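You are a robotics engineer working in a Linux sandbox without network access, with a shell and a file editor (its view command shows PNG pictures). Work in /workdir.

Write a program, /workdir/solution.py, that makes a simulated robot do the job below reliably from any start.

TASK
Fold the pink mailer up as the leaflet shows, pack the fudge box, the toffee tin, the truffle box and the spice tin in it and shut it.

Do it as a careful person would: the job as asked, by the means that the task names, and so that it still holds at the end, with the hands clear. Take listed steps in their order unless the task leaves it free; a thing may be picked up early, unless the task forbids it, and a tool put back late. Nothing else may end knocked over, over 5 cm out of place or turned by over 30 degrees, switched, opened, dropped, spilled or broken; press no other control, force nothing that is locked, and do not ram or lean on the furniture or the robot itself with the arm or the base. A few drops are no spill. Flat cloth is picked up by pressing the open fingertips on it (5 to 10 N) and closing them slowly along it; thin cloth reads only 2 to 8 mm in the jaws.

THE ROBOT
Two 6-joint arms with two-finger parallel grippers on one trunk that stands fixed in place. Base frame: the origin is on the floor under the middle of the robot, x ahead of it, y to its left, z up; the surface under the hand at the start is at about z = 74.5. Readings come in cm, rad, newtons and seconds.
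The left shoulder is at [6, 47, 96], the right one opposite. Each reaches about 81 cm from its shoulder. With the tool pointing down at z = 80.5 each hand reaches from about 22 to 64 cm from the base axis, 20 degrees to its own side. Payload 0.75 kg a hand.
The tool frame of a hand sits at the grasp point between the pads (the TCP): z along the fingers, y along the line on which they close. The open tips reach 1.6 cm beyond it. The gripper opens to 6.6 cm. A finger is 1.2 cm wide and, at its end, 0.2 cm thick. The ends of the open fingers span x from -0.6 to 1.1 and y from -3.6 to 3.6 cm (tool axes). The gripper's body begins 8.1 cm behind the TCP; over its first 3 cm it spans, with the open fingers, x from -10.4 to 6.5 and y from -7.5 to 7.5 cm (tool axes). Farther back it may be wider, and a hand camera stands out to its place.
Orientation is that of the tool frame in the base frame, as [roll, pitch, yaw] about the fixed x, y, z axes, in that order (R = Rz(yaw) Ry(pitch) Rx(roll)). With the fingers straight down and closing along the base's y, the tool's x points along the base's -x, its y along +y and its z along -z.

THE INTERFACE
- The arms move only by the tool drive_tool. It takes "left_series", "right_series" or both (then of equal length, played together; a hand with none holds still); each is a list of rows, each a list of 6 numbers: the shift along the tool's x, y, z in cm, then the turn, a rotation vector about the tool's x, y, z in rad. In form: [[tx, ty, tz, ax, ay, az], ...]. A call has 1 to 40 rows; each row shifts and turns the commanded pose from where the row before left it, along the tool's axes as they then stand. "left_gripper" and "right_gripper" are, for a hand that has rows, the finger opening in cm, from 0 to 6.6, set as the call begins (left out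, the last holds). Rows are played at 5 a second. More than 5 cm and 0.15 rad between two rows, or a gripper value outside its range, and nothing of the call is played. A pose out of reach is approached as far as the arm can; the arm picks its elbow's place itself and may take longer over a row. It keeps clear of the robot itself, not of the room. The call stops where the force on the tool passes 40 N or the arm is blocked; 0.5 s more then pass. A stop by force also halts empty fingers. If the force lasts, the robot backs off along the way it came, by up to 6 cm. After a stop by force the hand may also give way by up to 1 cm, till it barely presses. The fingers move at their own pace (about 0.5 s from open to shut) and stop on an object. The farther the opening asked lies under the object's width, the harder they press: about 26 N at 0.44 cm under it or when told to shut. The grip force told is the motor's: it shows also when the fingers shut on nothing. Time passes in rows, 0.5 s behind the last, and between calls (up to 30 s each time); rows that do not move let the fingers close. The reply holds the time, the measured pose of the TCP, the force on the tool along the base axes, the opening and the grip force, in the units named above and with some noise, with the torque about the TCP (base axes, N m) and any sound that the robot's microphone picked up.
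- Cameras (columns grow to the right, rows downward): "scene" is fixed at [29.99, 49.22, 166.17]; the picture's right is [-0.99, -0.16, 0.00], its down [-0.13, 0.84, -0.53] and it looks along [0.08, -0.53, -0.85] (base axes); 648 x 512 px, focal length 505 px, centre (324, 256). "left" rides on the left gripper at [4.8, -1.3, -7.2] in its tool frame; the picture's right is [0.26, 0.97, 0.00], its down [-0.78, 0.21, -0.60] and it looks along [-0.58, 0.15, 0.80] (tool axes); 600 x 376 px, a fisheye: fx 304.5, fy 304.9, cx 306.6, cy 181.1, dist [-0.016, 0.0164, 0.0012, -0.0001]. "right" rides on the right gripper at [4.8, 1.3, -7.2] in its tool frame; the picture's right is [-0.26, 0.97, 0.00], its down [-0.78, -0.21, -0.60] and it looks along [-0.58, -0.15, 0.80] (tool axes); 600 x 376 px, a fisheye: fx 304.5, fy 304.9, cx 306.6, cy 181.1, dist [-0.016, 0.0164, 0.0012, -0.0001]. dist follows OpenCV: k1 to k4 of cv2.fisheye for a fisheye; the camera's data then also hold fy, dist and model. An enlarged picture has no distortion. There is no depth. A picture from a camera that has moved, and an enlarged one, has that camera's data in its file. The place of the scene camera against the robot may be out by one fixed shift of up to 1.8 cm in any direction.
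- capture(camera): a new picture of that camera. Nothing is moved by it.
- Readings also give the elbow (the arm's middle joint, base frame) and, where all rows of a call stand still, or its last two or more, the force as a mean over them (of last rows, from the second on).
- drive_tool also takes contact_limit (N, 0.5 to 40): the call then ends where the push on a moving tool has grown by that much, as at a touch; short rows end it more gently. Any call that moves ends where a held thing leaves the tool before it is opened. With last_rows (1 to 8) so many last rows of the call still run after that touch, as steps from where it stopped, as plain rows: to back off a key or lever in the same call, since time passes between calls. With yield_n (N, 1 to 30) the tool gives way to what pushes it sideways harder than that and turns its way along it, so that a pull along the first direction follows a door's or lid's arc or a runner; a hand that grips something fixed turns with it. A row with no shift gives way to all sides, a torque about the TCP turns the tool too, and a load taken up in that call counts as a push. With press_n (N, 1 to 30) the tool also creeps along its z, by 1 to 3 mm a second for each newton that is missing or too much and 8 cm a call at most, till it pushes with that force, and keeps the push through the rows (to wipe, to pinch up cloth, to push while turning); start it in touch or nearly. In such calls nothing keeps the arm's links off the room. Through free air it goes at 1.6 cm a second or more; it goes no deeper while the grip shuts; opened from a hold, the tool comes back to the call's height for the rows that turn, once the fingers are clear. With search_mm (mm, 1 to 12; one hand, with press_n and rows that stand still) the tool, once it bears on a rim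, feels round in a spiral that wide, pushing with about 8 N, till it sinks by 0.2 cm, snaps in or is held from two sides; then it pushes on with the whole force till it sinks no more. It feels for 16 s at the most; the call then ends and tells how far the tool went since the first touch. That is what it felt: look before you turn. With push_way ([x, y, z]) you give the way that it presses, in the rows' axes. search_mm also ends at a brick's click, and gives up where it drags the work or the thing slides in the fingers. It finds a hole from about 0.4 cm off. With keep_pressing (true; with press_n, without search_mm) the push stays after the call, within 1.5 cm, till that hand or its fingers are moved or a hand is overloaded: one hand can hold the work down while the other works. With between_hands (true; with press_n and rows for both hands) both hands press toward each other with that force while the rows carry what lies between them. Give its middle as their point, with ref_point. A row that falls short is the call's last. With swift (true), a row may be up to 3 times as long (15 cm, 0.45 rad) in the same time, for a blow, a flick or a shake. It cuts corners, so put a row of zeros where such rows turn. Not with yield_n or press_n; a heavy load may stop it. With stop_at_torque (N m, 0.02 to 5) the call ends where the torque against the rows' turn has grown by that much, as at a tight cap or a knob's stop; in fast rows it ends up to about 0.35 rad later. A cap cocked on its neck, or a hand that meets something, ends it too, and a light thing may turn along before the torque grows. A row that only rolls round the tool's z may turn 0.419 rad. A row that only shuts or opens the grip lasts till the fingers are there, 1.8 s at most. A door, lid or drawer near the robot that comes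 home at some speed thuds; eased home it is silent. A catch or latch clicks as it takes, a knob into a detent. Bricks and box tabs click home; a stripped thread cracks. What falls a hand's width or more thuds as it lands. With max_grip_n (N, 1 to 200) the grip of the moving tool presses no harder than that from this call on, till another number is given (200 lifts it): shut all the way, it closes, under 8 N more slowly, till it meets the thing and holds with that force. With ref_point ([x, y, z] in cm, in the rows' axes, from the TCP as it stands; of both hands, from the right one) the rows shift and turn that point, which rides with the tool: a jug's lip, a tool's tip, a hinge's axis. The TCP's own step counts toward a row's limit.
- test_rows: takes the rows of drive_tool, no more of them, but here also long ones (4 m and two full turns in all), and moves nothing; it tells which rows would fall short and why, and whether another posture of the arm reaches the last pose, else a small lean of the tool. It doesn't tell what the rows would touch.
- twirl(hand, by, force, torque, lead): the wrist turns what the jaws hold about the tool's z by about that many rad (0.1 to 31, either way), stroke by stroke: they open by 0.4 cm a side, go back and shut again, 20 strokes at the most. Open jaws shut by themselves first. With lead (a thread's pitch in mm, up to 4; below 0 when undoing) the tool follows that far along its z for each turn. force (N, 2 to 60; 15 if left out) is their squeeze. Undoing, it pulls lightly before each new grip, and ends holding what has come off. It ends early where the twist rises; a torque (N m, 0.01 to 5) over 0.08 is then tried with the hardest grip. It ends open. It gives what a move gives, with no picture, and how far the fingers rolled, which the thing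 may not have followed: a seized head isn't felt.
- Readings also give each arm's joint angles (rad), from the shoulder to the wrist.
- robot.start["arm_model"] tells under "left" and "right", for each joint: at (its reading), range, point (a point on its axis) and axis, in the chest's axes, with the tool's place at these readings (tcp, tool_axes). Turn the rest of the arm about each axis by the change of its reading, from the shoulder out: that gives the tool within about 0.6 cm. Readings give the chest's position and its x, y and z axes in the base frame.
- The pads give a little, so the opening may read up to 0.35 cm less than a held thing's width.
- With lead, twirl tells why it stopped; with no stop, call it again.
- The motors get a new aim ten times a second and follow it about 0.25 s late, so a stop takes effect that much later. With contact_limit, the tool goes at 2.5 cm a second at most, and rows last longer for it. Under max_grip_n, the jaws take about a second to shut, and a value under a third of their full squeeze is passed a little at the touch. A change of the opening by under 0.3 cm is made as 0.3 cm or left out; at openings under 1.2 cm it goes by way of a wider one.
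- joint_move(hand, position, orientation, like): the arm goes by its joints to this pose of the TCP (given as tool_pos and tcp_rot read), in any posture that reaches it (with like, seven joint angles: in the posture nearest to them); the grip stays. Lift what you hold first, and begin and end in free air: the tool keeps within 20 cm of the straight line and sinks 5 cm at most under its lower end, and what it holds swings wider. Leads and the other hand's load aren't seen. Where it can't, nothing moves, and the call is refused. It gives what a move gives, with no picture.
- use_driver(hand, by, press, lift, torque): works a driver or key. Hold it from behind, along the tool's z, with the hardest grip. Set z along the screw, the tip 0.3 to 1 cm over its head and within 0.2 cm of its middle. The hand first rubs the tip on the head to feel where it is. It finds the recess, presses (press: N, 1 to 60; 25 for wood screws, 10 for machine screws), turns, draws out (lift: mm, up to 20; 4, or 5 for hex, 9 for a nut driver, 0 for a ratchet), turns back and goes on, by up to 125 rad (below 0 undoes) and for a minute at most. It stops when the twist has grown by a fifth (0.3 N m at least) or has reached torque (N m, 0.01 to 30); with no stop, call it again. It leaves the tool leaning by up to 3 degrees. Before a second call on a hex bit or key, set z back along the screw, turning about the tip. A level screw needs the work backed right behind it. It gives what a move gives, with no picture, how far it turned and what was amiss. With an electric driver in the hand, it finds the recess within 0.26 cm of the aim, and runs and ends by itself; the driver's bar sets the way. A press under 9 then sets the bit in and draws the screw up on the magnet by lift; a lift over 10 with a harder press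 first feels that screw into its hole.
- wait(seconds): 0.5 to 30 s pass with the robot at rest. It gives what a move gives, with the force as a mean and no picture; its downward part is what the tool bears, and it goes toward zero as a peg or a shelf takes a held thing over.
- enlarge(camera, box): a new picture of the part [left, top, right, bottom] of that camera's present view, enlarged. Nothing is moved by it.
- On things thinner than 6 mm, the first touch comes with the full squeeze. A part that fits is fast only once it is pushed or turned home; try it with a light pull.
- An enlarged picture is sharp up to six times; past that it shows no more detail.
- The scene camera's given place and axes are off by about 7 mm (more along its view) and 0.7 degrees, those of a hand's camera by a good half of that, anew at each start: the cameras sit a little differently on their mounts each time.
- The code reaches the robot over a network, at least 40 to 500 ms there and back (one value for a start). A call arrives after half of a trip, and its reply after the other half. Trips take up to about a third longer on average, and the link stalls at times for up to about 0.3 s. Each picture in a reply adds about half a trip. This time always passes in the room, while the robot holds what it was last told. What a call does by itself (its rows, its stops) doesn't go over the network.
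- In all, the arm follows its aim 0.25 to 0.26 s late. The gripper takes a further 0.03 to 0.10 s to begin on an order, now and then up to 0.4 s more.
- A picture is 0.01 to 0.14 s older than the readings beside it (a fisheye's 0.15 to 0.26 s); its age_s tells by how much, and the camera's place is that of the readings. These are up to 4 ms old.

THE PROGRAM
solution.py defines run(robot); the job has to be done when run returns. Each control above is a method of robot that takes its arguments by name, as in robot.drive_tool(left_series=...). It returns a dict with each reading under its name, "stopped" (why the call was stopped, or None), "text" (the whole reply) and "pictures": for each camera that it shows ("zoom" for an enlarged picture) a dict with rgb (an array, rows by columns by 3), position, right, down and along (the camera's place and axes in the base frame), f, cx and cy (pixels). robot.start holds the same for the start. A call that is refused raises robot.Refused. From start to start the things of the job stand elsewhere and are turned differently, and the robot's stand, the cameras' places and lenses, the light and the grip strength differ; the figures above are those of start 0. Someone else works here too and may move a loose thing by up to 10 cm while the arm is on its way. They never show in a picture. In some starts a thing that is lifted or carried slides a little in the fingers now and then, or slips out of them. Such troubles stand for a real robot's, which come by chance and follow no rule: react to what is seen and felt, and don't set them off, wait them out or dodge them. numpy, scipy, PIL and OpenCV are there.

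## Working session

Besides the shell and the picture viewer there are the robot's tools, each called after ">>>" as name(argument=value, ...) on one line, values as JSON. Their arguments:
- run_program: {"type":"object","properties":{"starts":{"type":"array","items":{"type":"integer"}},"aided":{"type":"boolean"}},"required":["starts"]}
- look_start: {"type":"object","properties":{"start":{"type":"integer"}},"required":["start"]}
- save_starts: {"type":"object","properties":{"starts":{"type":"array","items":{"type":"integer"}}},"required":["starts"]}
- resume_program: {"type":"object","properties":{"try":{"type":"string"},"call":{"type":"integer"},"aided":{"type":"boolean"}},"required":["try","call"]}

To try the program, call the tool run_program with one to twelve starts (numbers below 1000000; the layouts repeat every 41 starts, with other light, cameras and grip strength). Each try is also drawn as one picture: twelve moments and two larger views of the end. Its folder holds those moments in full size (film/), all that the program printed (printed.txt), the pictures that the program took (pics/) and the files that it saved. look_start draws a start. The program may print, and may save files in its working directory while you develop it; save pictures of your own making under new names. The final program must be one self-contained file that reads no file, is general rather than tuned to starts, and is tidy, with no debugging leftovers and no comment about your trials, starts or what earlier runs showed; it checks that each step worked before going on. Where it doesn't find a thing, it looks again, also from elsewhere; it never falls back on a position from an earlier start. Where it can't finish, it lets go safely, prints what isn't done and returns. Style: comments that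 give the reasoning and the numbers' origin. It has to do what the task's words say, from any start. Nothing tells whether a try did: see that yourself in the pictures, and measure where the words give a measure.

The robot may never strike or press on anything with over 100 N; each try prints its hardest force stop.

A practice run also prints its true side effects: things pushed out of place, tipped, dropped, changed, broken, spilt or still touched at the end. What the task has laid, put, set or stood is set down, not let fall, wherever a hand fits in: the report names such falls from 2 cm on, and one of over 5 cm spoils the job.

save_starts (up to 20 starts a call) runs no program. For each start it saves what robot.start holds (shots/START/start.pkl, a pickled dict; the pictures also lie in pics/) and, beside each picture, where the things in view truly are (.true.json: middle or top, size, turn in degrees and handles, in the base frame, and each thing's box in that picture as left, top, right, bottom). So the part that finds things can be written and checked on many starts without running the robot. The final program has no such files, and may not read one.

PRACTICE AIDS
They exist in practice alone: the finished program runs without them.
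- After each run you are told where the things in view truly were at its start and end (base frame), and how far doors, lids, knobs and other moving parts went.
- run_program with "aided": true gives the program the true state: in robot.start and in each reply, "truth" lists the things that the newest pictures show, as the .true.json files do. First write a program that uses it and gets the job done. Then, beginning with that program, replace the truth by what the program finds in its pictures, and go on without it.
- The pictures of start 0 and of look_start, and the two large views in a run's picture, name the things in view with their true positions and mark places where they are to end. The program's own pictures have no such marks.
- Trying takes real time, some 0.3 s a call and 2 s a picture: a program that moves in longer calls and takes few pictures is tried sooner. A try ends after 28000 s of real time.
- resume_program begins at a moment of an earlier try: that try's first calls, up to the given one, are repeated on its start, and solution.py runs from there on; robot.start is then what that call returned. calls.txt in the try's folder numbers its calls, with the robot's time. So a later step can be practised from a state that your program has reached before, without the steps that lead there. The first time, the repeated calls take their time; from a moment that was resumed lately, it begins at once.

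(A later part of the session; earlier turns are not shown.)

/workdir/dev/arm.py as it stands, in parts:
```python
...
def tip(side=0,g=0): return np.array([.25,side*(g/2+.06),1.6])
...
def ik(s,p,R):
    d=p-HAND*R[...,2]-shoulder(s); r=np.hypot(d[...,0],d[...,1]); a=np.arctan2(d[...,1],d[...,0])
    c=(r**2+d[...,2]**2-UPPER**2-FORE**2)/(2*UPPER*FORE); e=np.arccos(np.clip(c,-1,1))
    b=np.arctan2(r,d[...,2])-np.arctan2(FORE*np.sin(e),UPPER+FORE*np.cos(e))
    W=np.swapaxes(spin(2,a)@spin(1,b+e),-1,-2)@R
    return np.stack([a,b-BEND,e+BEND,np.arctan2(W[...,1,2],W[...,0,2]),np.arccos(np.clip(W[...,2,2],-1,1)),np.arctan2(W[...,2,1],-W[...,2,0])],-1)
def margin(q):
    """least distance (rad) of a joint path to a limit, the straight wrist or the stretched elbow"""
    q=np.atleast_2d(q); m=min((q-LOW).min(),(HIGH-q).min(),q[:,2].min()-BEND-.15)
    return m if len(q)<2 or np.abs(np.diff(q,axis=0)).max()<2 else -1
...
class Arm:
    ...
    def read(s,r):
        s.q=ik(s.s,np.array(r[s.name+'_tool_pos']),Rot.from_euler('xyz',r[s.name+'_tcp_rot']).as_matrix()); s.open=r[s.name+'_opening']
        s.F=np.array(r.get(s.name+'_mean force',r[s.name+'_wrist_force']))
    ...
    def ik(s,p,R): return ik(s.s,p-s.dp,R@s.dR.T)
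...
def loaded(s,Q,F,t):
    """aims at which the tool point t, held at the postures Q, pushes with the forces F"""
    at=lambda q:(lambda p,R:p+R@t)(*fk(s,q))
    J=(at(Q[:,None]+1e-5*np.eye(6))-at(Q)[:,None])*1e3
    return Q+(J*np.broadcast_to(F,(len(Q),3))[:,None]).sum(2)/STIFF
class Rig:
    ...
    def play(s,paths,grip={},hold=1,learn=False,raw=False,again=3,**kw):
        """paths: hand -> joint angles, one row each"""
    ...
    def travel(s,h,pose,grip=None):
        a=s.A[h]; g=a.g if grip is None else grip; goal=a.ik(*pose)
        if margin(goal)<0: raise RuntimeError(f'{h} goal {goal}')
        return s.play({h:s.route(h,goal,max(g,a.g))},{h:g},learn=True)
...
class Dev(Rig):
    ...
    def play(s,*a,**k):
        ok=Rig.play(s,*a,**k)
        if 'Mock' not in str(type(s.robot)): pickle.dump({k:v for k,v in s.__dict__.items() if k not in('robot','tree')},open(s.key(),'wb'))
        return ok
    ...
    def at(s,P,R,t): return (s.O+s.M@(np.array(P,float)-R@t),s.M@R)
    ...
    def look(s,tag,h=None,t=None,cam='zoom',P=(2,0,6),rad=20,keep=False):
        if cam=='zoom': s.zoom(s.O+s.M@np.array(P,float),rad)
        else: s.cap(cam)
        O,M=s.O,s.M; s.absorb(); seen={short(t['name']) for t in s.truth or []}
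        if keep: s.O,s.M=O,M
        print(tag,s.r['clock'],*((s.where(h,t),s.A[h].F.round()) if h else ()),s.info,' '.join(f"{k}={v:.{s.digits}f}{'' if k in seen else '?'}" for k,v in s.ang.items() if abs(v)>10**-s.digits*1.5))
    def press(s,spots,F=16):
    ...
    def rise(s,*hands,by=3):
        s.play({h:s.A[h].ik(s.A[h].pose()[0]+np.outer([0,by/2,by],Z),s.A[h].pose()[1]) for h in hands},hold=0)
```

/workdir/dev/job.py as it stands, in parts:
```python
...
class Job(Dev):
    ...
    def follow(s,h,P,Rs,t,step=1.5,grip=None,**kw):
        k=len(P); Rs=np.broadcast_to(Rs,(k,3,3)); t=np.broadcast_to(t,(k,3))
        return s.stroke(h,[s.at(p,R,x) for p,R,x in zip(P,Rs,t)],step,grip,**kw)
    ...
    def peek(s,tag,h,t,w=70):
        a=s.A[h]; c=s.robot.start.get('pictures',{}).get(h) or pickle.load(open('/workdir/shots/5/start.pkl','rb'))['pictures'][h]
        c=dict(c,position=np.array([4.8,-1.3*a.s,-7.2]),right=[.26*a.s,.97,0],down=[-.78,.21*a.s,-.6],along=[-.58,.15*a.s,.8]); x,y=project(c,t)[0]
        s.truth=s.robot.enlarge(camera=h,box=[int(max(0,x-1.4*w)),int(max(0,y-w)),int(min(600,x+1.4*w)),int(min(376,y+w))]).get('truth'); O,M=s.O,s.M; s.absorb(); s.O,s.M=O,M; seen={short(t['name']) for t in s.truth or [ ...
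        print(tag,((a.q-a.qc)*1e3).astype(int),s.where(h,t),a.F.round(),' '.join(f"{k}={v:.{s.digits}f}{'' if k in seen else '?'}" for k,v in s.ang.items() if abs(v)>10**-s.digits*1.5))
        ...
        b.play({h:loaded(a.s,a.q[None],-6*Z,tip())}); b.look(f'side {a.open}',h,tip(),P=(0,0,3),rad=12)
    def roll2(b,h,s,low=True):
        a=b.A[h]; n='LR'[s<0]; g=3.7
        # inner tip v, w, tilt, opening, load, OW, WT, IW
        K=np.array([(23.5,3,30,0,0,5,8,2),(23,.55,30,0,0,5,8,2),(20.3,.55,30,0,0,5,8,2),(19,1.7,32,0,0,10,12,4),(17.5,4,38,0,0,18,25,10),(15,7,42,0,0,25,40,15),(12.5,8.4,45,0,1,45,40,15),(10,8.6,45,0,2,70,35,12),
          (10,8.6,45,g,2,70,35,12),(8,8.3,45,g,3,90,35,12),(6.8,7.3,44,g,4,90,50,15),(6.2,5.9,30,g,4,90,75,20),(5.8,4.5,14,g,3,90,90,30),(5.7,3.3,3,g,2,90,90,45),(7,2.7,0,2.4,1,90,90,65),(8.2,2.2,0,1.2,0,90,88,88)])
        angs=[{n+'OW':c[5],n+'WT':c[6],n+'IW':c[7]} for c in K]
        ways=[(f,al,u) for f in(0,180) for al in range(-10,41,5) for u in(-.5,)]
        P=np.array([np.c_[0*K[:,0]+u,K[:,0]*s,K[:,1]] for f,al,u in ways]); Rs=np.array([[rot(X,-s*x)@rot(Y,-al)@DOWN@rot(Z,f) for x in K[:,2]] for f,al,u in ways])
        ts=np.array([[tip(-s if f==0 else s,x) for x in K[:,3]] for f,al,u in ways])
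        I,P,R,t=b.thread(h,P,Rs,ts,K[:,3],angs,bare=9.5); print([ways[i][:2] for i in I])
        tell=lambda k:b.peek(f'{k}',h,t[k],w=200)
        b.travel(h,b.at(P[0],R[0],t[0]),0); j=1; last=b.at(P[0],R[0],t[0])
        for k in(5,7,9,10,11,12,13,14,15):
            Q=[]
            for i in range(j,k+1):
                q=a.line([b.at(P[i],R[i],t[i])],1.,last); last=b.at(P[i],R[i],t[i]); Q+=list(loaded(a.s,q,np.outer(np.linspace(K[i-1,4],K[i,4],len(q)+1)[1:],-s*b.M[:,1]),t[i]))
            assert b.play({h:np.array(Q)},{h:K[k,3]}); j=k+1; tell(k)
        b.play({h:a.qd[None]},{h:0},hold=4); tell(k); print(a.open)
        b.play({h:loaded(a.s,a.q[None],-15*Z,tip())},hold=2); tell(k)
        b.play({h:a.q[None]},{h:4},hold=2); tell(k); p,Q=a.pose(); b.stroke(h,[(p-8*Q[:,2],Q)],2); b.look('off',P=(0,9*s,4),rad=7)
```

View /workdir/runs/084_start5/film.png

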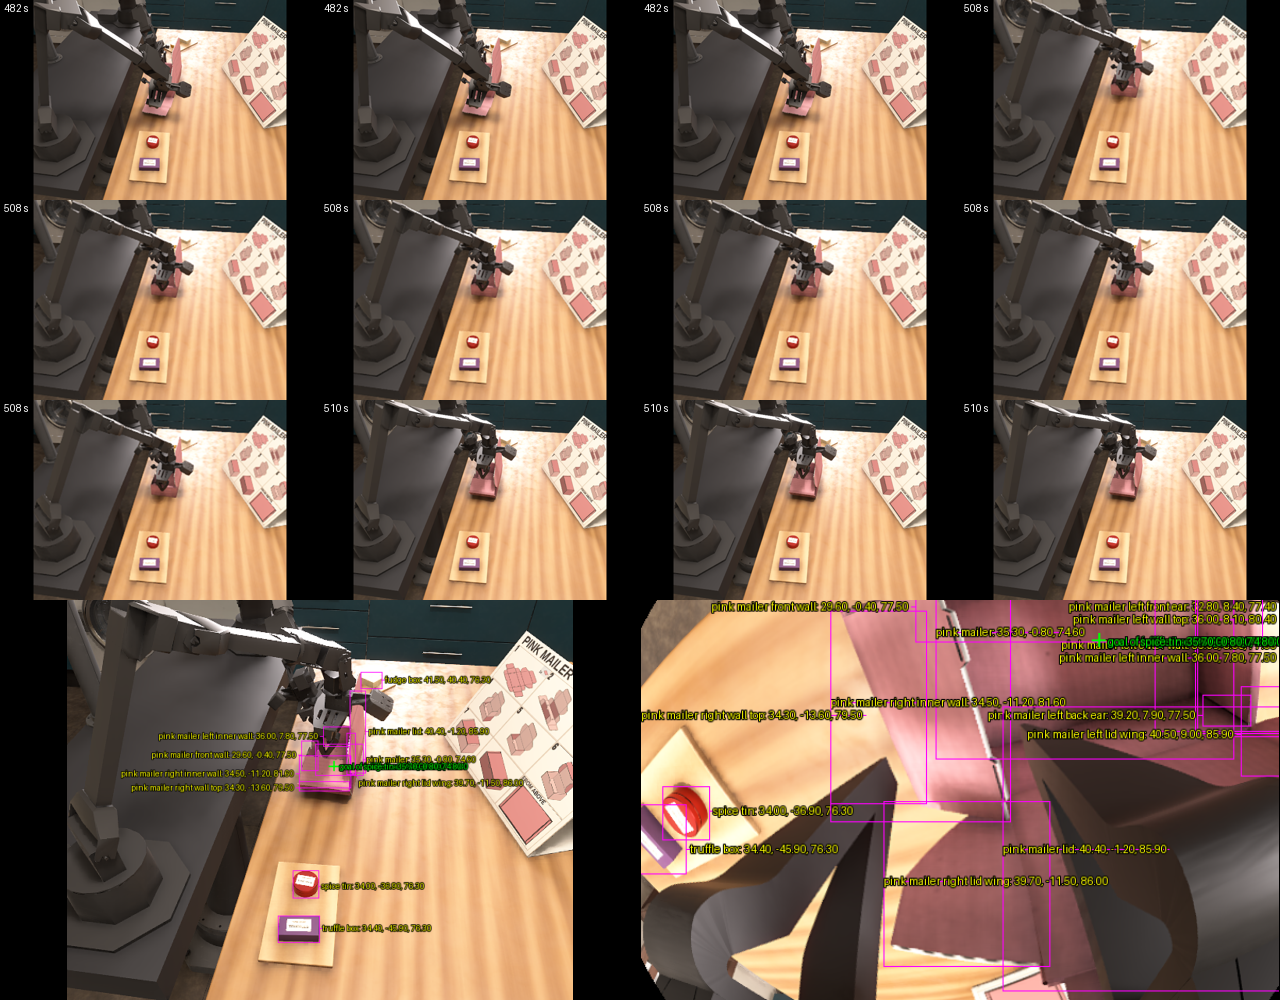

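```bash
cd /workdir; python3 - <<'E'
s=open('dev/job.py').read()
s=s.replace("def roll2(b,h,s,low=True):","def roll2(b,h,s,first=0,fs=(0,180)):")
s=s.replace("""        angs=[{n+'OW':c[5],n+'WT':c[6],n+'IW':c[7]} for c in K]
        ways=[(f,al,u) for f in(0,180) for""","""        if first: K[:first]=K[first]; K[:first,0]+=5
        angs=[{n+'OW':c[5],n+'WT':c[6],n+'IW':c[7]} for c in K]
        ways=[(f,al,u) for f in fs for""")
open('dev/job.py','w').write(s)
E
cat > /tmp/t.py <<'E'
import sys; sys.path.insert(0,'/workdir/dev')
from job import *
O=np.array([35.3,-.8,74.5]); M=rot(Z,-4); s=-1
for al in (0,15,25,35):
  for tl,v,w in((45,12.5,8.4),(44,8,6),(30,8,5),(14,7.7,4),(0,9,2.2)):
    R=M@rot(X,-s*tl)@rot(Y,-al)@DOWN@rot(Z,180); p=O+M@np.array([-.5,v*s,w])-R@tip()
    q=ik(-1,p,R); print(al,tl,q,round(margin(q),2))
E
tools/py /tmp/t.py
```

```text
0 45 [0.61 0.32 2.2  1.48 0.59 2.53] 0.47
0 44 [0.71 0.45 2.08 1.54 0.52 2.55] 0.4
0 30 [ 0.79  0.45  1.95  0.82  0.46 -2.98] 0.07
0 14 [ 0.88  0.53  1.74  0.23  0.68 -2.35] 0.56
0 0 [ 0.93  0.64  1.58  0.    0.92 -2.14] 0.58
15 45 [0.75 0.26 2.35 2.27 0.37 1.88] 0.25
15 44 [0.85 0.4  2.21 2.45 0.32 1.78] 0.2
15 30 [ 0.92  0.41  2.08  0.56  0.1  -2.63] -0.02
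15 14 [ 0.99  0.48  1.87 -0.25  0.46 -1.84] 0.34
15 0 [ 1.04  0.59  1.72 -0.35  0.74 -1.79] 0.62
25 45 [0.86 0.26 2.41 3.04 0.41 1.23] 0.01
25 44 [ 0.96  0.41  2.26 -3.05  0.39  1.1 ] 0.0
25 30 [ 1.01  0.41  2.13 -1.87  0.17 -0.12] 0.05
25 14 [ 1.08  0.48  1.93 -0.77  0.44 -1.29] 0.32
25 0 [ 1.11  0.58  1.79 -0.65  0.7  -1.47] 0.58
35 45 [ 0.99  0.3   2.43 -2.72  0.57  0.85] 0.33
35 44 [ 1.07  0.45  2.27 -2.58  0.56  0.76] 0.44
35 30 [ 1.11  0.45  2.15 -1.94  0.41  0.04] 0.29
35 14 [ 1.16  0.52  1.96 -1.19  0.54 -0.82] 0.42
35 0 [ 1.18  0.61  1.84 -0.95  0.73 -1.15] 0.61
```

```bash
cd /workdir; python3 - <<'E'
s=open('dev/job.py').read()
s=s.replace("def roll2(b,h,s,first=0,fs=(0,180)):","def roll2(b,h,s,first=0,fs=(0,180),als=range(-10,41,5)):")
s=s.replace("if first: K[:first]=K[first]; K[:first,0]+=5","if first: K[first,:2]=(11,7.7); K[:first]=K[first]; K[:first,0]+=5; K[:first,1]=7.3")
s=s.replace("for f in fs for al in range(-10,41,5) for","for f in fs for al in als for")
s=s.replace("b.travel(h,b.at(P[0],R[0],t[0]),0); j=1; last=b.at(P[0],R[0],t[0])\n        for k in(5,7,9,10,11,12,13,14,15):","b.travel(h,b.at(P[0],R[0],t[0]),K[0,3]); j=1; last=b.at(P[0],R[0],t[0])\n        for k in(5,7,9,10,11,12,13,14,15)[2*bool(first):]:")
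open('dev/job.py','w').write(s)
s=open('dev/job.py').read()
s=s.replace("""' '.join(f"{k}={v:.{s.digits}f}{'' if k in seen else '?'}" for k,v in s.ang.items() if abs(v)>10**-s.digits*1.5))""","s.angs(seen))")
open('dev/job.py','w').write(s)
s=open('dev/arm.py').read()
s=s.replace("""' '.join(f"{k}={v:.{s.digits}f}{'' if k in seen else '?'}" for k,v in s.ang.items() if abs(v)>10**-s.digits*1.5))""","""s.angs(seen))
    show=None
    def angs(s,seen): return ' '.join(f"{k}={v:.0f}{'' if k in seen else '?'}" for k,v in s.ang.items() if (k in s.show if s.show else abs(v)>1.5))""")
open('dev/arm.py','w').write(s)
E
cat > solution.py <<'E'
import sys; sys.path.insert(0,'/workdir/dev')
from job import *
def run(robot):
    b=Job(robot); h='right'; a=b.A[h]; b.show='ROW RWT RIW RBE RFE'.split(); t=tip()
    b.roll2(h,-1,8,(180,),(32,35))
    R=rot(X,10)@rot(Y,-35)@DOWN@rot(Z,180)
    b.travel(h,b.at((-1,-8.8,9),R,t),0); b.follow(h,[(-1,-8.8,6.5)],R,t,.8)
    for F in(10,20):
        b.play({h:loaded(a.s,a.q[None],-F*Z,t)},hold=2); b.peek(f'{F}',h,t,200)
    b.rise(h); b.look('off',P=(0,-9,4),rad=7)
E

```

```text
(no output)
```

>>> resume_program(try="084_start5", call=317, aided=true)

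```text
start 5: the program ran to its end; ended at 550 s after 32 calls; force stops 0; side effects: gift left side is still touched; gift left inner is still touched; gift front is still touched; gift right dust is still touched; picture: runs/085_start5/film.png
truly, at the start (base frame, cm): pink mailer middle [33.4, -2.4, 74.6], turned -93.0 degrees; fudge box middle [41.5, 40.4, 76.3], turned 143.0 degrees; pink mailer inside top [33.8, -2.4, 74.8], turned -93.0 degrees; toffee tin middle [35.6, 33.6, 76.3], turned 132.0 degrees; truffle box middle [34.4, -45.9, 76.3], turned 6.0 degrees; spice tin middle [34.0, -36.9, 76.3], turned -5.0 degrees; pink mailer left outer wall middle [34.2, 9.8, 74.6], turned to -0.0 degrees (shut 90.0, open 0.0); pink mailer left wall top middle [34.4, 13.1, 74.6], turned to 0.0 degrees (shut 90.0, open 0.0); pink mailer left inner wall middle [34.6, 16.2, 74.6], turned to 0.0 degrees (shut 90.0, open 0.0); pink mailer left front ear middle [25.7, 9.6, 74.6], turned to -0.0 degrees (shut 90.0, open 0.0); pink mailer left back ear middle [42.5, 8.6, 74.6], turned to 0.0 degrees (shut 90.0, open 0.0); pink mailer right inner wall middle [32.3, -21.0, 74.6], turned to 0.0 degrees (shut 90.0, open 0.0); pink mailer right wall top middle [32.5, -17.8, 74.6], turned to 0.0 degrees (shut 90.0, open 0.0); pink mailer front wall middle [24.9, -1.9, 74.6], turned to 0.0 degrees (shut 90.0, open 0.0); pink mailer back wall middle [42.0, -2.9, 74.6], turned to -0.0 degrees (shut 90.0, open 0.0); pink mailer right outer wall middle [32.7, -14.6, 74.6], turned to -0.0 degrees (shut 90.0, open 0.0)
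truly, at the end (base frame, cm): pink mailer middle [35.2, -1.3, 75.1], turned -93.0 degrees; fudge box middle [41.5, 40.4, 76.3], turned 143.0 degrees; pink mailer inside top [35.6, -1.3, 75.2], turned -93.0 degrees; toffee tin middle [35.6, 33.6, 76.3], turned 132.0 degrees; truffle box middle [34.4, -45.9, 76.3], turned 6.0 degrees; spice tin middle [34.0, -36.9, 76.3], turned -5.0 degrees; pink mailer left wall top middle [35.8, 7.9, 80.4], turned to 94.0 degrees (shut 90.0, open 0.0); pink mailer left outer wall middle [35.8, 8.1, 77.6], turned to 90.4 degrees (shut 90.0, open 0.0); pink mailer left inner wall middle [35.8, 7.5, 77.6], turned to 86.4 degrees (shut 90.0, open 0.0); pink mailer right lid wing middle [42.1, -11.5, 86.8], turned to -13.6 degrees (shut 90.0, open 0.0); pink mailer left back ear middle [39.1, 7.6, 77.6], turned to 89.9 degrees (shut 90.0, open 0.0); pink mailer front wall middle [29.5, -0.8, 77.9], turned to 88.4 degrees (shut 90.0, open 0.0); pink mailer right inner wall middle [34.6, -11.5, 82.5], turned to 32.2 degrees (shut 90.0, open 0.0); pink mailer right wall top middle [34.5, -13.9, 80.5], turned to 57.9 degrees (shut 90.0, open 0.0); pink mailer right back ear middle [38.1, -10.4, 78.4], turned to 88.0 degrees (shut 90.0, open 0.0); pink mailer right outer wall middle [34.6, -12.3, 77.9], turned to 50.7 degrees (shut 90.0, open 0.0)
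truly, parts that move: pink mailer left outer wall turns from 90 (shut) to 0 (open) degrees: -0 at the start, -0 to 90.4 on the way, 90.4 at the end; pink mailer left wall top turns from 90 (shut) to 0 (open) degrees: 0 at the start, 0 to 94 on the way, 94 at the end; pink mailer left inner wall turns from 90 (shut) to 0 (open) degrees: 0 at the start, 0 to 86.6 on the way, 86.4 at the end; pink mailer left front ear turns from 90 (shut) to 0 (open) degrees: -0 at the start, -0 to 90 on the way, 89.9 at the end; pink mailer left back ear turns from 90 (shut) to 0 (open) degrees: 0 at the start, 0 to 90 on the way, 89.9 at the end; pink mailer right inner wall turns from 90 (shut) to 0 (open) degrees: 0 at the start, 0 to 59.8 on the way, 32.2 at the end; pink mailer right wall top turns from 90 (shut) to 0 (open) degrees: 0 at the start, 0 to 99.3 on the way, 57.9 at the end; pink mailer front wall turns from 90 (shut) to 0 (open) degrees: 0 at the start, 0 to 89.7 on the way, 88.4 at the end
state 509.6 0.11
  thread [ 3.59 -0.5   1.35  0.93]
[(180, 35), (180, 35), (180, 35), (180, 35), (180, 35), (180, 35), (180, 35), (180, 35), (180, 32), (180, 32), (180, 35), (180, 32), (180, 35), (180, 32), (180, 32), (180, 32)]
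   NOTE 516.7 ["right hand out of reach, approached as far as the arm can: row 26 (row 26: the arm would meet the robot's body; short by 2.3 cm and 0.14 rad)"]
9 [-39 -19 -41 121  12 -27] [ 2.83 -8.18 10.04] [-6. -9.  3.] ROW=54 RWT=58 RIW=32 RBE=88 RFE=89?
10 [-49 -20 -47  98   6 -14] [ 3.14 -6.73  9.47] [-3. -9.  6.] ROW=58 RWT=74 RIW=36 RBE=88 RFE=89?
11 [-60 -26 -50  93  35 -23] [ 3.47 -6.04  8.52] [ -7. -14.   9.] ROW=58 RWT=77 RIW=38 RBE=96 RFE=89?
12 [-71 -34 -62  47  29   0] [ 3.7  -5.4   7.66] [ -6. -12.  12.] ROW=58 RWT=77 RIW=38 RBE=97 RFE=89?
13 [-72 -43 -69  32  38   5] [ 3.82 -5.2   6.93] [-10. -17.  18.] ROW=59 RWT=77 RIW=38 RBE=100 RFE=89?
14 [-69 -48 -79  26  33  13] [ 3.82 -6.03  6.68] [ -6. -10.  18.] ROW=62 RWT=76 RIW=39 RBE=111 RFE=89?
15 [-61 -57 -95  26  40   7] [ 3.71 -6.82  6.53] [-2.  8. 29.] ROW=66 RWT=71 RIW=44 RBE=123 RFE=89?
15 [-64 -60 -86  25  32   9] [ 3.7  -6.99  6.41] [-2.  5. 28.] ROW=69 RWT=69 RIW=46 RBE=139 RFE=89?
0.0
15 [-60 -17 -46  45  18  19] [ 6.14 -8.49  6.76] [ -9. -10.   0.] ROW=56 RWT=73 RIW=40 RBE=88 RFE=89?
15 [-58   9 -34  42  17  23] [ 8.93 -9.61  8.1 ] [-7. -3. -7.] ROW=51 RWT=58 RIW=32 RBE=88 RFE=89?
off 538.8 [[35.1, -1.2, 74.7] yaw -4 tilt 0] ROW=51? RWT=58? RIW=32 RBE=88? RFE=89?
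10 [-61 -16 -50  34  18  32] [ 5.02 -9.98  8.18] [ -6. -11.   2.] ROW=51 RWT=58 RIW=32 RBE=88 RFE=89?
20 [-56 -18 -47  39  14  37] [  6.78 -12.09   6.37] [ -8. -10.   3.] ROW=51 RWT=58 RIW=32 RBE=88 RFE=89?
off 549.2 [[35.2, -1.3, 75.1] yaw -3 tilt 3] ROW=51? RWT=58 RIW=32 RBE=88 RFE=89?
```

```bash
cd /workdir
sed -i "s/    b.roll2(h,-1,8,(180,),(32,35))/    b.travel(h,(np.array([35,-25,97.]),DOWN)); b.slide('left',np.array([5.5,0,0])); b.look('slid'); b.roll2(h,-1,8,(180,),(32,35))/" solution.py
```

```text
(no output)
```

>>> resume_program(try="084_start5", call=317, aided=true)

```text
start 5: the program ran to its end; ended at 552 s after 35 calls; force stops 0; side effects: gift left side is still touched; gift left inner is still touched; picture: runs/086_start5/film.png
truly, at the start (base frame, cm): pink mailer middle [33.4, -2.4, 74.6], turned -93.0 degrees; fudge box middle [41.5, 40.4, 76.3], turned 143.0 degrees; pink mailer inside top [33.8, -2.4, 74.8], turned -93.0 degrees; toffee tin middle [35.6, 33.6, 76.3], turned 132.0 degrees; truffle box middle [34.4, -45.9, 76.3], turned 6.0 degrees; spice tin middle [34.0, -36.9, 76.3], turned -5.0 degrees; pink mailer left outer wall middle [34.2, 9.8, 74.6], turned to -0.0 degrees (shut 90.0, open 0.0); pink mailer left wall top middle [34.4, 13.1, 74.6], turned to 0.0 degrees (shut 90.0, open 0.0); pink mailer left inner wall middle [34.6, 16.2, 74.6], turned to 0.0 degrees (shut 90.0, open 0.0); pink mailer left front ear middle [25.7, 9.6, 74.6], turned to -0.0 degrees (shut 90.0, open 0.0); pink mailer left back ear middle [42.5, 8.6, 74.6], turned to 0.0 degrees (shut 90.0, open 0.0); pink mailer right inner wall middle [32.3, -21.0, 74.6], turned to 0.0 degrees (shut 90.0, open 0.0); pink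 mailer right wall top middle [32.5, -17.8, 74.6], turned to 0.0 degrees (shut 90.0, open 0.0); pink mailer front wall middle [24.9, -1.9, 74.6], turned to 0.0 degrees (shut 90.0, open 0.0); pink mailer back wall middle [42.0, -2.9, 74.6], turned to -0.0 degrees (shut 90.0, open 0.0); pink mailer right outer wall middle [32.7, -14.6, 74.6], turned to -0.0 degrees (shut 90.0, open 0.0)
truly, at the end (base frame, cm): pink mailer middle [40.6, -0.8, 74.6], turned -96.0 degrees; fudge box middle [41.5, 40.4, 76.3], turned 143.0 degrees; pink mailer inside top [41.0, -0.9, 74.8], turned -96.0 degrees; toffee tin middle [35.6, 33.6, 76.3], turned 132.0 degrees; truffle box middle [34.4, -45.9, 76.3], turned 6.0 degrees; spice tin middle [34.0, -36.9, 76.3], turned -5.0 degrees; pink mailer left wall top middle [41.6, 8.1, 80.4], turned to 93.8 degrees (shut 90.0, open 0.0); pink mailer left outer wall middle [41.7, 8.5, 77.6], turned to 89.7 degrees (shut 90.0, open 0.0); pink mailer left inner wall middle [41.6, 7.8, 77.6], turned to 86.7 degrees (shut 90.0, open 0.0); pink mailer right inner wall middle [39.5, -11.4, 81.3], turned to 37.4 degrees (shut 90.0, open 0.0); pink mailer left back ear middle [44.9, 7.8, 77.5], turned to 89.5 degrees (shut 90.0, open 0.0); pink mailer right wall top middle [39.2, -13.8, 79.4], turned to 58.0 degrees (shut 90.0, open 0.0); pink mailer right lid wing middle [44.6, -11.6, 86.0], turned to -0.6 degrees (shut 90.0, open 0.0); pink mailer right front ear middle [36.4, -9.6, 77.5], turned to 84.5 degrees (shut 90.0, open 0.0); pink mailer right outer wall middle [39.4, -12.0, 76.8], turned to 48.8 degrees (shut 90.0, open 0.0); pink mailer right back ear middle [42.9, -10.2, 77.5], turned to 88.1 degrees (shut 90.0, open 0.0)
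truly, parts that move: pink mailer left outer wall turns from 90 (shut) to 0 (open) degrees: -0 at the start, -0 to 90.3 on the way, 89.7 at the end; pink mailer left wall top turns from 90 (shut) to 0 (open) degrees: 0 at the start, 0 to 94 on the way, 93.8 at the end; pink mailer left inner wall turns from 90 (shut) to 0 (open) degrees: 0 at the start, 0 to 86.8 on the way, 86.7 at the end; pink mailer left front ear turns from 90 (shut) to 0 (open) degrees: -0 at the start, -0 to 89.8 on the way, 89.5 at the end; pink mailer left back ear turns from 90 (shut) to 0 (open) degrees: 0 at the start, 0 to 89.8 on the way, 89.5 at the end; pink mailer right inner wall turns from 90 (shut) to 0 (open) degrees: 0 at the start, 0 to 67.4 on the way, 37.4 at the end; pink mailer right wall top turns from 90 (shut) to 0 (open) degrees: 0 at the start, 0 to 98.6 on the way, 58 at the end; pink mailer front wall turns from 90 (shut) to 0 (open) degrees: 0 at the start, 0 to 89.3 on the way, 87.6 at the end
state 509.6 0.11
slid 514.9 [[40.3, -0.8, 74.7] yaw -6 tilt 0] ROW=87? RWT=58? RIW=32? RBE=89? RFE=86
  thread [3.39 2.61 0.41 0.79]
[(180, 35), (180, 35), (180, 35), (180, 35), (180, 35), (180, 35), (180, 35), (180, 35), (180, 35), (180, 35), (180, 35), (180, 35), (180, 35), (180, 35), (180, 35), (180, 35)]
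9 [ -6 -22   3   0 -12   8] [-0.47 -7.76  8.8 ] [ -5. -11.   6.] ROW=77 RWT=58 RIW=32 RBE=88 RFE=88
10 [ -3 -15   6   6  -2   2] [-0.62 -6.47  7.62] [ -6. -11.   5.] ROW=90 RWT=58 RIW=32 RBE=90 RFE=90
11 [ -6 -10   3  11   3  -3] [-0.43 -5.88  6.17] [ -5. -11.   5.] ROW=90 RWT=69 RIW=36 RBE=90 RFE=90
12 [ -7 -14   4   4   0   1] [-0.21 -5.48  5.  ] [ -5. -13.   5.] ROW=90 RWT=82 RIW=40 RBE=90 RFE=90
13 [ -5 -12  -2  10   2  -5] [-0.18 -5.38  3.72] [ -5. -12.   4.] ROW=90 RWT=92 RIW=45 RBE=90 RFE=90
14 [ -4 -15  -2   8  -4  -4] [-0.19 -6.6   3.16] [ -5. -12.   6.] ROW=90 RWT=99 RIW=57 RBE=90 RFE=90
15 [  3 -21 -20  -5   1  11] [-0.18 -7.34  3.18] [ 4.  9. 10.] ROW=89 RWT=96 RIW=65 RBE=89 RFE=89
15 [  3 -22 -19  -5   1  12] [-0.19 -7.36  3.18] [ 5. 10.  9.] ROW=89 RWT=95 RIW=66 RBE=89 RFE=89
1.91
15 [  1 -49 -27 -18  10  -3] [-0.18 -7.36  3.19] [ 3.  8. 22.] ROW=89 RWT=94 RIW=67 RBE=89 RFE=89
15 [ -1  20   0  17  -2 -10] [-0.06 -7.32  3.1 ] [-2. -4. -4.] ROW=88 RWT=92 RIW=55 RBE=89 RFE=89
off 543.6 [[40.6, -0.8, 74.6] yaw -6 tilt 0] ROW=52 RWT=58 RIW=37 RBE=89? RFE=85
10 [  2 -35 -24  -8   5   1] [-0.91 -8.67  6.48] [ 0.  4. 17.] ROW=47 RWT=74 RIW=45 RBE=88 RFE=84
20 [  1 -60 -37 -23   6  -6] [-0.89 -8.71  6.45] [ 1.  5. 29.] ROW=47 RWT=73 RIW=47 RBE=88 RFE=84
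off 551.6 [[40.6, -0.8, 74.6] yaw -6 tilt 0] ROW=49 RWT=58 RIW=37 RBE=88 RFE=84
```

```bash
cd /workdir; python3 - <<'E'
s=open('dev/job.py').read()
s=s.replace("(7,2.7,0,2.4,1,90,90,65),(8.2,2.2,0,1.2,0,90,88,88)])","(6.4,2.8,0,3,1,90,90,55),(6.4,.9,0,3,1,90,90,65),(8.4,1.2,0,1,0,90,88,88)])")
s=s.replace("for k in(5,7,9,10,11,12,13,14,15)[2*bool(first):]:","for k in(5,7,9,11,13,14,15,16)[2*bool(first):]:")
s=s.replace("        b.play({h:loaded(a.s,a.q[None],-15*Z,tip())},hold=2); tell(k)\n        b.play({h:a.q[None]},{h:4}","        b.play({h:a.q[None]},{h:4}")
open('dev/job.py','w').write(s)
E
sed -n 316,324p runs/086_start5/calls.txt
```

```text
316 509.6 s drive_tool
317 509.8 s enlarge
318 510.2 s enlarge
319 512.6 s drive_tool
320 514.9 s drive_tool
321 515.0 s enlarge
322 520.7 s drive_tool
323 525.1 s drive_tool
324 525.3 s enlarge
```

>>> resume_program(try="084_start5", call=317, aided=true)

```text
start 5: the program ran to its end; ended at 550 s after 31 calls; force stops 0; side effects: gift left side is still touched; gift left inner is still touched; picture: runs/087_start5/film.png
truly, at the start (base frame, cm): pink mailer middle [33.4, -2.4, 74.6], turned -93.0 degrees; fudge box middle [41.5, 40.4, 76.3], turned 143.0 degrees; pink mailer inside top [33.8, -2.4, 74.8], turned -93.0 degrees; toffee tin middle [35.6, 33.6, 76.3], turned 132.0 degrees; truffle box middle [34.4, -45.9, 76.3], turned 6.0 degrees; spice tin middle [34.0, -36.9, 76.3], turned -5.0 degrees; pink mailer left outer wall middle [34.2, 9.8, 74.6], turned to -0.0 degrees (shut 90.0, open 0.0); pink mailer left wall top middle [34.4, 13.1, 74.6], turned to 0.0 degrees (shut 90.0, open 0.0); pink mailer left inner wall middle [34.6, 16.2, 74.6], turned to 0.0 degrees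 (shut 90.0, open 0.0); pink mailer left front ear middle [25.7, 9.6, 74.6], turned to -0.0 degrees (shut 90.0, open 0.0); pink mailer left back ear middle [42.5, 8.6, 74.6], turned to 0.0 degrees (shut 90.0, open 0.0); pink mailer right inner wall middle [32.3, -21.0, 74.6], turned to 0.0 degrees (shut 90.0, open 0.0); pink mailer right wall top middle [32.5, -17.8, 74.6], turned to 0.0 degrees (shut 90.0, open 0.0); pink mailer front wall middle [24.9, -1.9, 74.6], turned to 0.0 degrees (shut 90.0, open 0.0); pink mailer back wall middle [42.0, -2.9, 74.6], turned to -0.0 degrees (shut 90.0, open 0.0); pink mailer right outer wall middle [32.7, -14.6, 74.6], turned to -0.0 degrees (shut 90.0, open 0.0)
truly, at the end (base frame, cm): pink mailer middle [40.5, -1.0, 74.6], turned -96.0 degrees; fudge box middle [41.5, 40.4, 76.3], turned 143.0 degrees; pink mailer inside top [40.9, -1.0, 74.8], turned -96.0 degrees; toffee tin middle [35.6, 33.6, 76.3], turned 132.0 degrees; truffle box middle [34.4, -45.9, 76.3], turned 6.0 degrees; spice tin middle [34.0, -36.9, 76.3], turned -5.0 degrees; pink mailer left wall top middle [41.5, 8.0, 80.4], turned to 93.9 degrees (shut 90.0, open 0.0); pink mailer left outer wall middle [41.5, 8.3, 77.6], turned to 89.6 degrees (shut 90.0, open 0.0); pink mailer left inner wall middle [41.4, 7.6, 77.6], turned to 86.5 degrees (shut 90.0, open 0.0); pink mailer right inner wall middle [39.3, -11.7, 81.1], turned to 42.7 degrees (shut 90.0, open 0.0); pink mailer left back ear middle [44.7, 7.6, 77.5], turned to 89.5 degrees (shut 90.0, open 0.0); pink mailer right wall top middle [39.0, -14.1, 79.2], turned to 58.1 degrees (shut 90.0, open 0.0); pink mailer right lid wing middle [44.4, -11.8, 86.0], turned to -0.6 degrees (shut 90.0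, open 0.0); pink mailer right front ear middle [36.2, -9.8, 77.5], turned to 84.6 degrees (shut 90.0, open 0.0); pink mailer right outer wall middle [39.2, -12.3, 76.8], turned to 46.5 degrees (shut 90.0, open 0.0); pink mailer right back ear middle [42.7, -10.4, 77.5], turned to 86.4 degrees (shut 90.0, open 0.0)
truly, parts that move: pink mailer left outer wall turns from 90 (shut) to 0 (open) degrees: -0 at the start, -0 to 90.3 on the way, 89.6 at the end; pink mailer left wall top turns from 90 (shut) to 0 (open) degrees: 0 at the start, 0 to 94 on the way, 93.9 at the end; pink mailer left inner wall turns from 90 (shut) to 0 (open) degrees: 0 at the start, 0 to 86.6 on the way, 86.5 at the end; pink mailer left front ear turns from 90 (shut) to 0 (open) degrees: -0 at the start, -0 to 89.8 on the way, 89.5 at the end; pink mailer left back ear turns from 90 (shut) to 0 (open) degrees: 0 at the start, 0 to 89.8 on the way, 89.5 at the end; pink mailer right inner wall turns from 90 (shut) to 0 (open) degrees: 0 at the start, 0 to 82.9 on the way, 42.7 at the end; pink mailer right wall top turns from 90 (shut) to 0 (open) degrees: 0 at the start, 0 to 98.8 on the way, 58.1 at the end; pink mailer front wall turns from 90 (shut) to 0 (open) degrees: 0 at the start, 0 to 89.3 on the way, 88.1 at the end
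state 509.6 0.11
slid 514.8 [[40.4, -0.9, 74.7] yaw -6 tilt 0] ROW=87? RWT=58? RIW=32? RBE=89? RFE=86
  thread [1.84 2.7  0.32 0.77]
[(180, 35), (180, 35), (180, 35), (180, 35), (180, 35), (180, 35), (180, 35), (180, 35), (180, 35), (180, 35), (180, 35), (180, 35), (180, 35), (180, 35), (180, 35), (180, 32), (180, 32)]
9 [ -2 -18   4  13  -1  -4] [-0.36 -7.81  8.75] [ -6. -11.   7.] ROW=76 RWT=58 RIW=32 RBE=88 RFE=88
11 [ -6 -14   7  -5   2   7] [-0.38 -5.93  6.28] [-5. -8.  5.] ROW=90 RWT=67 RIW=35 RBE=90 RFE=90
13 [ -4 -13   6  -3  -4   6] [-0.17 -5.5   3.61] [ -5. -13.   5.] ROW=88 RWT=92 RIW=46 RBE=89 RFE=89
14 [ -3 -15   3   7  -6  -4] [-0.21 -6.22  3.08] [ -5. -12.   5.] ROW=89 RWT=98 RIW=53 RBE=89 RFE=89
15 [ -5 -30  -4   4  13   3] [ 0.24 -5.95  2.24] [ -7. -11.  16.] ROW=90 RWT=99 RIW=54 RBE=90 RFE=90
16 [  0   7 -23   5  -1  10] [ 0.05 -7.62  2.23] [ 8. 15.  0.] ROW=89 RWT=88 RIW=76 RBE=89 RFE=89
16 [  0   6 -22   5   0  10] [ 0.04 -7.71  2.24] [ 6.  9. -0.] ROW=89 RWT=84 RIW=83 RBE=89 RFE=89
1.86
16 [ 4 20 -1  7  4  0] [ 0.19 -7.4   2.44] [-2. -2. -3.] ROW=88 RWT=82 RIW=67 RBE=89 RFE=89
off 541.1 [[40.4, -1.0, 74.7] yaw -7 tilt 0] ROW=52 RWT=58 RIW=43 RBE=89? RFE=85
10 [  2 -36 -25 -12   4  -4] [-0.84 -8.85  6.46] [ 3.  9. 18.] ROW=47 RWT=70 RIW=51 RBE=88 RFE=85
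20 [  2 -62 -36 -32   3   5] [-0.83 -8.88  6.41] [ 6. 13. 31.] ROW=46 RWT=70 RIW=51 RBE=87 RFE=84
off 549.2 [[40.5, -1.0, 74.6] yaw -6 tilt 0] ROW=46 RWT=58 RIW=43 RBE=86 RFE=85
```

```bash
cd /workdir; sed -i 's/for f in fs for al in als for u in(-.5,)\]/for f in fs for al in als for u in(1.6,)]/' dev/job.py; sed -i 's/(32,35))/(30,35))/; s/b.travel(h,(np.array(\[35,-25,97.\]),DOWN)); b.slide(.left.,np.array(\[5.5,0,0\])); b.look(.slid.); //' solution.py; cat solution.py
```

```text
import sys; sys.path.insert(0,'/workdir/dev')
from job import *
def run(robot):
    b=Job(robot); h='right'; a=b.A[h]; b.show='ROW RWT RIW RBE RFE'.split(); t=tip()
    b.roll2(h,-1,8,(180,),(30,35))
    R=rot(X,10)@rot(Y,-35)@DOWN@rot(Z,180)
    b.travel(h,b.at((-1,-8.8,9),R,t),0); b.follow(h,[(-1,-8.8,6.5)],R,t,.8)
    for F in(10,20):
        b.play({h:loaded(a.s,a.q[None],-F*Z,t)},hold=2); b.peek(f'{F}',h,t,200)
    b.rise(h); b.look('off',P=(0,-9,4),rad=7)
```

>>> resume_program(try="086_start5", call=321, aided=true)

```text
start 5: the program crashed; ended at 516 s after 1 calls; force stops 0; side effects: gift left side is still touched; gift left inner is still touched; picture: runs/088_start5/film.png
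truly, at the start (base frame, cm): pink mailer middle [33.4, -2.4, 74.6], turned -93.0 degrees; fudge box middle [41.5, 40.4, 76.3], turned 143.0 degrees; pink mailer inside top [33.8, -2.4, 74.8], turned -93.0 degrees; toffee tin middle [35.6, 33.6, 76.3], turned 132.0 degrees; truffle box middle [34.4, -45.9, 76.3], turned 6.0 degrees; spice tin middle [34.0, -36.9, 76.3], turned -5.0 degrees; pink mailer left outer wall middle [34.2, 9.8, 74.6], turned to -0.0 degrees (shut 90.0, open 0.0); pink mailer left wall top middle [34.4, 13.1, 74.6], turned to 0.0 degrees (shut 90.0, open 0.0); pink mailer left inner wall middle [34.6, 16.2, 74.6], turned to 0.0 degrees (shut 90.0, open 0.0); pink mailer left front ear middle [25.7, 9.6, 74.6], turned to -0.0 degrees (shut 90.0, open 0.0); pink mailer left back ear middle [42.5, 8.6, 74.6], turned to 0.0 degrees (shut 90.0, open 0.0); pink mailer right inner wall middle [32.3, -21.0, 74.6], turned to 0.0 degrees (shut 90.0, open 0.0); pink mailer right wall top middle [32.5, -17.8, 74.6], turned to 0.0 degrees (shut 90.0, open 0.0); pink mailer front wall middle [24.9, -1.9, 74.6], turned to 0.0 degrees (shut 90.0, open 0.0); pink mailer back wall middle [42.0, -2.9, 74.6], turned to -0.0 degrees (shut 90.0, open 0.0); pink mailer right outer wall middle [32.7, -14.6, 74.6], turned to -0.0 degrees (shut 90.0, open 0.0)
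truly, at the end (base frame, cm): pink mailer middle [40.4, -0.9, 74.7], turned -96.0 degrees; fudge box middle [41.5, 40.4, 76.3], turned 143.0 degrees; pink mailer inside top [40.8, -0.9, 74.9], turned -96.0 degrees; truffle box middle [34.4, -45.9, 76.3], turned 6.0 degrees; spice tin middle [34.0, -36.9, 76.3], turned -5.0 degrees; pink mailer left front ear middle [38.2, 8.5, 77.5], turned to 89.5 degrees (shut 90.0, open 0.0); pink mailer left wall top middle [41.4, 8.1, 80.4], turned to 94.0 degrees (shut 90.0, open 0.0); pink mailer left outer wall middle [41.4, 8.5, 77.6], turned to 89.6 degrees (shut 90.0, open 0.0); pink mailer left inner wall middle [41.3, 7.8, 77.6], turned to 86.5 degrees (shut 90.0, open 0.0); pink mailer left back ear middle [44.6, 7.8, 77.5], turned to 89.5 degrees (shut 90.0, open 0.0); pink mailer front wall middle [34.7, -0.2, 77.6], turned to 89.3 degrees (shut 90.0, open 0.0); pink mailer left lid wing middle [46.0, 8.8, 85.9], turned to 18.9 degrees (shut 90.0, open 0.0); pink mailer back wall middle [46.1, -1.5, 77.6], turned to 88.1 degrees (shut 90.0, open 0.0); pink mailer lid middle [45.5, -1.4, 85.9], turned to 9.1 degrees (shut 90.0, open 0.0); pink mailer right front ear middle [36.2, -9.6, 77.5], turned to 86.1 degrees (shut 90.0, open 0.0); pink mailer tuck flap middle [44.6, -1.3, 93.9], turned to -0.4 degrees (shut 90.0, open 0.0)
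truly, parts that move: pink mailer left outer wall turns from 90 (shut) to 0 (open) degrees: -0 at the start, -0 to 90.3 on the way, 89.6 at the end; pink mailer left wall top turns from 90 (shut) to 0 (open) degrees: 0 at the start, 0 to 94 on the way, 94 at the end; pink mailer left inner wall turns from 90 (shut) to 0 (open) degrees: 0 at the start, 0 to 86.5 on the way, 86.5 at the end; pink mailer left front ear turns from 90 (shut) to 0 (open) degrees: -0 at the start, -0 to 89.8 on the way, 89.5 at the end; pink mailer left back ear turns from 90 (shut) to 0 (open) degrees: 0 at the start, 0 to 89.8 on the way, 89.5 at the end; pink mailer right inner wall turns from 90 (shut) to 0 (open) degrees: 0 at the start, 0 to 32.2 on the way, 32.2 at the end; pink mailer right wall top turns from 90 (shut) to 0 (open) degrees: 0 at the start, 0 to 57.9 on the way, 57.9 at the end; pink mailer front wall turns from 90 (shut) to 0 (open) degrees: 0 at the start, 0 to 89.3 on the way, 89.3 at the end
state 514.9 0.06
  thread [ 1.95  4.64 -0.62  1.07]
[(180, 35), (180, 35), (180, 35), (180, 35), (180, 35), (180, 35), (180, 35), (180, 35), (180, 35), (180, 35), (180, 35), (180, 35), (180, 35), (180, 35), (180, 35), (180, 30), (180, 30)]
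Traceback (most recent call last):
  File "solution.py", line 5, in run
    b.roll2(h,-1,8,(180,),(30,35))
    ~~~~~~~^^^^^^^^^^^^^^^^^^^^^^^
  File "/workdir/dev/job.py", line 276, in roll2
    b.travel(h,b.at(P[0],R[0],t[0]),K[0,3]); j=1; last=b.at(P[0],R[0],t[0])
    ~~~~~~~~^^^^^^^^^^^^^^^^^^^^^^^^^^^^^^^
  File "/workdir/dev/arm.py", line 157, in travel
    if margin(goal)<0: raise RuntimeError(f'{h} goal {goal}')
                       ^^^^^^^^^^^^^^^^^^^^^^^^^^^^^^^^^^^^^^
RuntimeError: right goal [ 0.71  0.4   2.41 -3.1   0.62  1.03]
```

```bash
cd /workdir; sed -i 's/(30,35))/(28,38))/' solution.py; cat tools/dry.py | head -40; tools/py tools/dry.py t514.9 2>&1 | tail -20 | cut -c1-200
```

```text
# kinematic dry run: dry.py START|state.pkl  (no physics; catches reach and coding errors)
import sys,pickle,json,runpy,glob,numpy as np
from scipy.spatial.transform import Rotation as Rot
class Mock:
    class Refused(Exception): pass
    def __init__(s,k):
        if k[0]=='t':  # tCLOCK: the newest saved state at that time
            import os; d=pickle.load(open(max(glob.glob(f'/workdir/dev/states/{k[1:]}_*'),key=os.path.getmtime),'rb')); s.start={**d['r'],'truth':d['truth'],'pictures':{}}
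        else:
            s.start=pickle.load(open(f'/workdir/shots/{k}/start.pkl','rb')); tr={}
            for f in glob.glob(f'/workdir/shots/{k}/pics/*.true.json'):
                d=json.load(open(f))
                for t in (d if isinstance(d,list) else d['things']): tr[t['name']]=t
            s.start['truth']=list(tr.values())
        s.r={**s.start,'text':'clock','stopped':None}; s.pics=pickle.load(open('/workdir/shots/5/start.pkl','rb'))['pictures']; s.pics.update(s.start['pictures'])
    def drive_tool(s,**k):
        s.r=dict(s.r)
        for h in('left','right'):
            if h+'_series' in k:
                p=np.array(s.r[h+'_tool_pos']); R=Rot.from_euler('xyz',s.r[h+'_tcp_rot']).as_matrix(); n=len(k[h+'_series'])
                for row in k[h+'_series']: p=p+R@row[:3]; R=R@Rot.from_rotvec(row[3:]).as_matrix()
                s.r[h+'_tool_pos']=list(p); s.r[h+'_tcp_rot']=list(Rot.from_matrix(R).as_euler('xyz'))
                if h+'_gripper' in k: s.r[h+'_opening']=k[h+'_gripper']
        s.r['clock']=round(s.r['clock']+n/5+.8,1); return s.r
    def wait(s,seconds): return s.r
    def capture(s,camera): return {**s.r,'pictures':s.pics}
    def enlarge(s,camera,box): return {**s.r,'pictures':{'zoom':s.pics[camera]}}
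import os; os.chdir('/tmp'); m=Mock(sys.argv[1]); runpy.run_path('/workdir/solution.py')['run'](m); print('dry ok',m.r['clock'])
state 514.9 0.0
  thread [2.06 0.28 1.71 1.44]
[(180, 38), (180, 38), (180, 38), (180, 38), (180, 38), (180, 38), (180, 38), (180, 38), (180, 38), (180, 38), (180, 38), (180, 38), (180, 38), (180, 38), (180, 28), (180, 28), (180, 28)]
9 [ 4 13 -3  0 -5 15] [ 1.32 -7.58  7.6 ] [9. 8. 1.] ROW=87? RWT=58 RIW=32 RBE=89? RFE=89?
11 [ 2 12 -4  6 -9  6] [ 1.24 -5.58  5.35] [9. 8. 1.] ROW=87? RWT=58 RIW=32 RBE=89? RFE=89?
13 [ 1 11 -5 21 -6 -9] [ 1.48 -5.36  2.66] [9. 8. 1.] ROW=87? RWT=58 RIW=32 RBE=89? RFE=89?
14 [  0  12  -4  22  -3 -10] [ 1.54 -6.26  2.06] [9. 8. 1.] ROW=87? RWT=58 RIW=32 RBE=89? RFE=89?
15 [  1  12  -5  22  -4 -11] [ 1.49 -6.14  0.16] [9. 8. 1.] ROW=87? RWT=58 RIW=32 RBE=89? RFE=89?
16 [  1  12  -4  22  -4 -11] [ 1.61 -8.13  1.38] [9. 8. 1.] ROW=87? RWT=58 RIW=32 RBE=89? RFE=89?
16 [  1  12  -4  22  -4 -11] [ 1.61 -8.13  1.38] [9. 8. 1.] ROW=87? RWT=58 RIW=32 RBE=89? RFE=89?
0
16 [  1  12  -4  22  -4 -11] [ 1.76 -7.58  1.77] [9. 8. 1.] ROW=87? RWT=58 RIW=32 RBE=89? RFE=89?
off 538.3 [[35.3, -0.8, 74.6] yaw -4 tilt 0] ROW=87? RWT=58 RIW=32 RBE=89? RFE=89?
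10 [  1  11  -4  23  -7 -11] [ -1.7  -10.2    3.15] [9. 8. 1.] ROW=87? RWT=58 RIW=32 RBE=89? RFE=89?
20 [  2  11  -4  24  -7 -13] [ -2.88 -12.34  -0.36] [9. 8. 1.] ROW=87? RWT=58 RIW=32 RBE=89? RFE=89?
off 545.7 [[35.3, -0.8, 74.6] yaw -4 tilt 0] ROW=87? RWT=58 RIW=32 RBE=89? RFE=89?
dry ok 545.7
```

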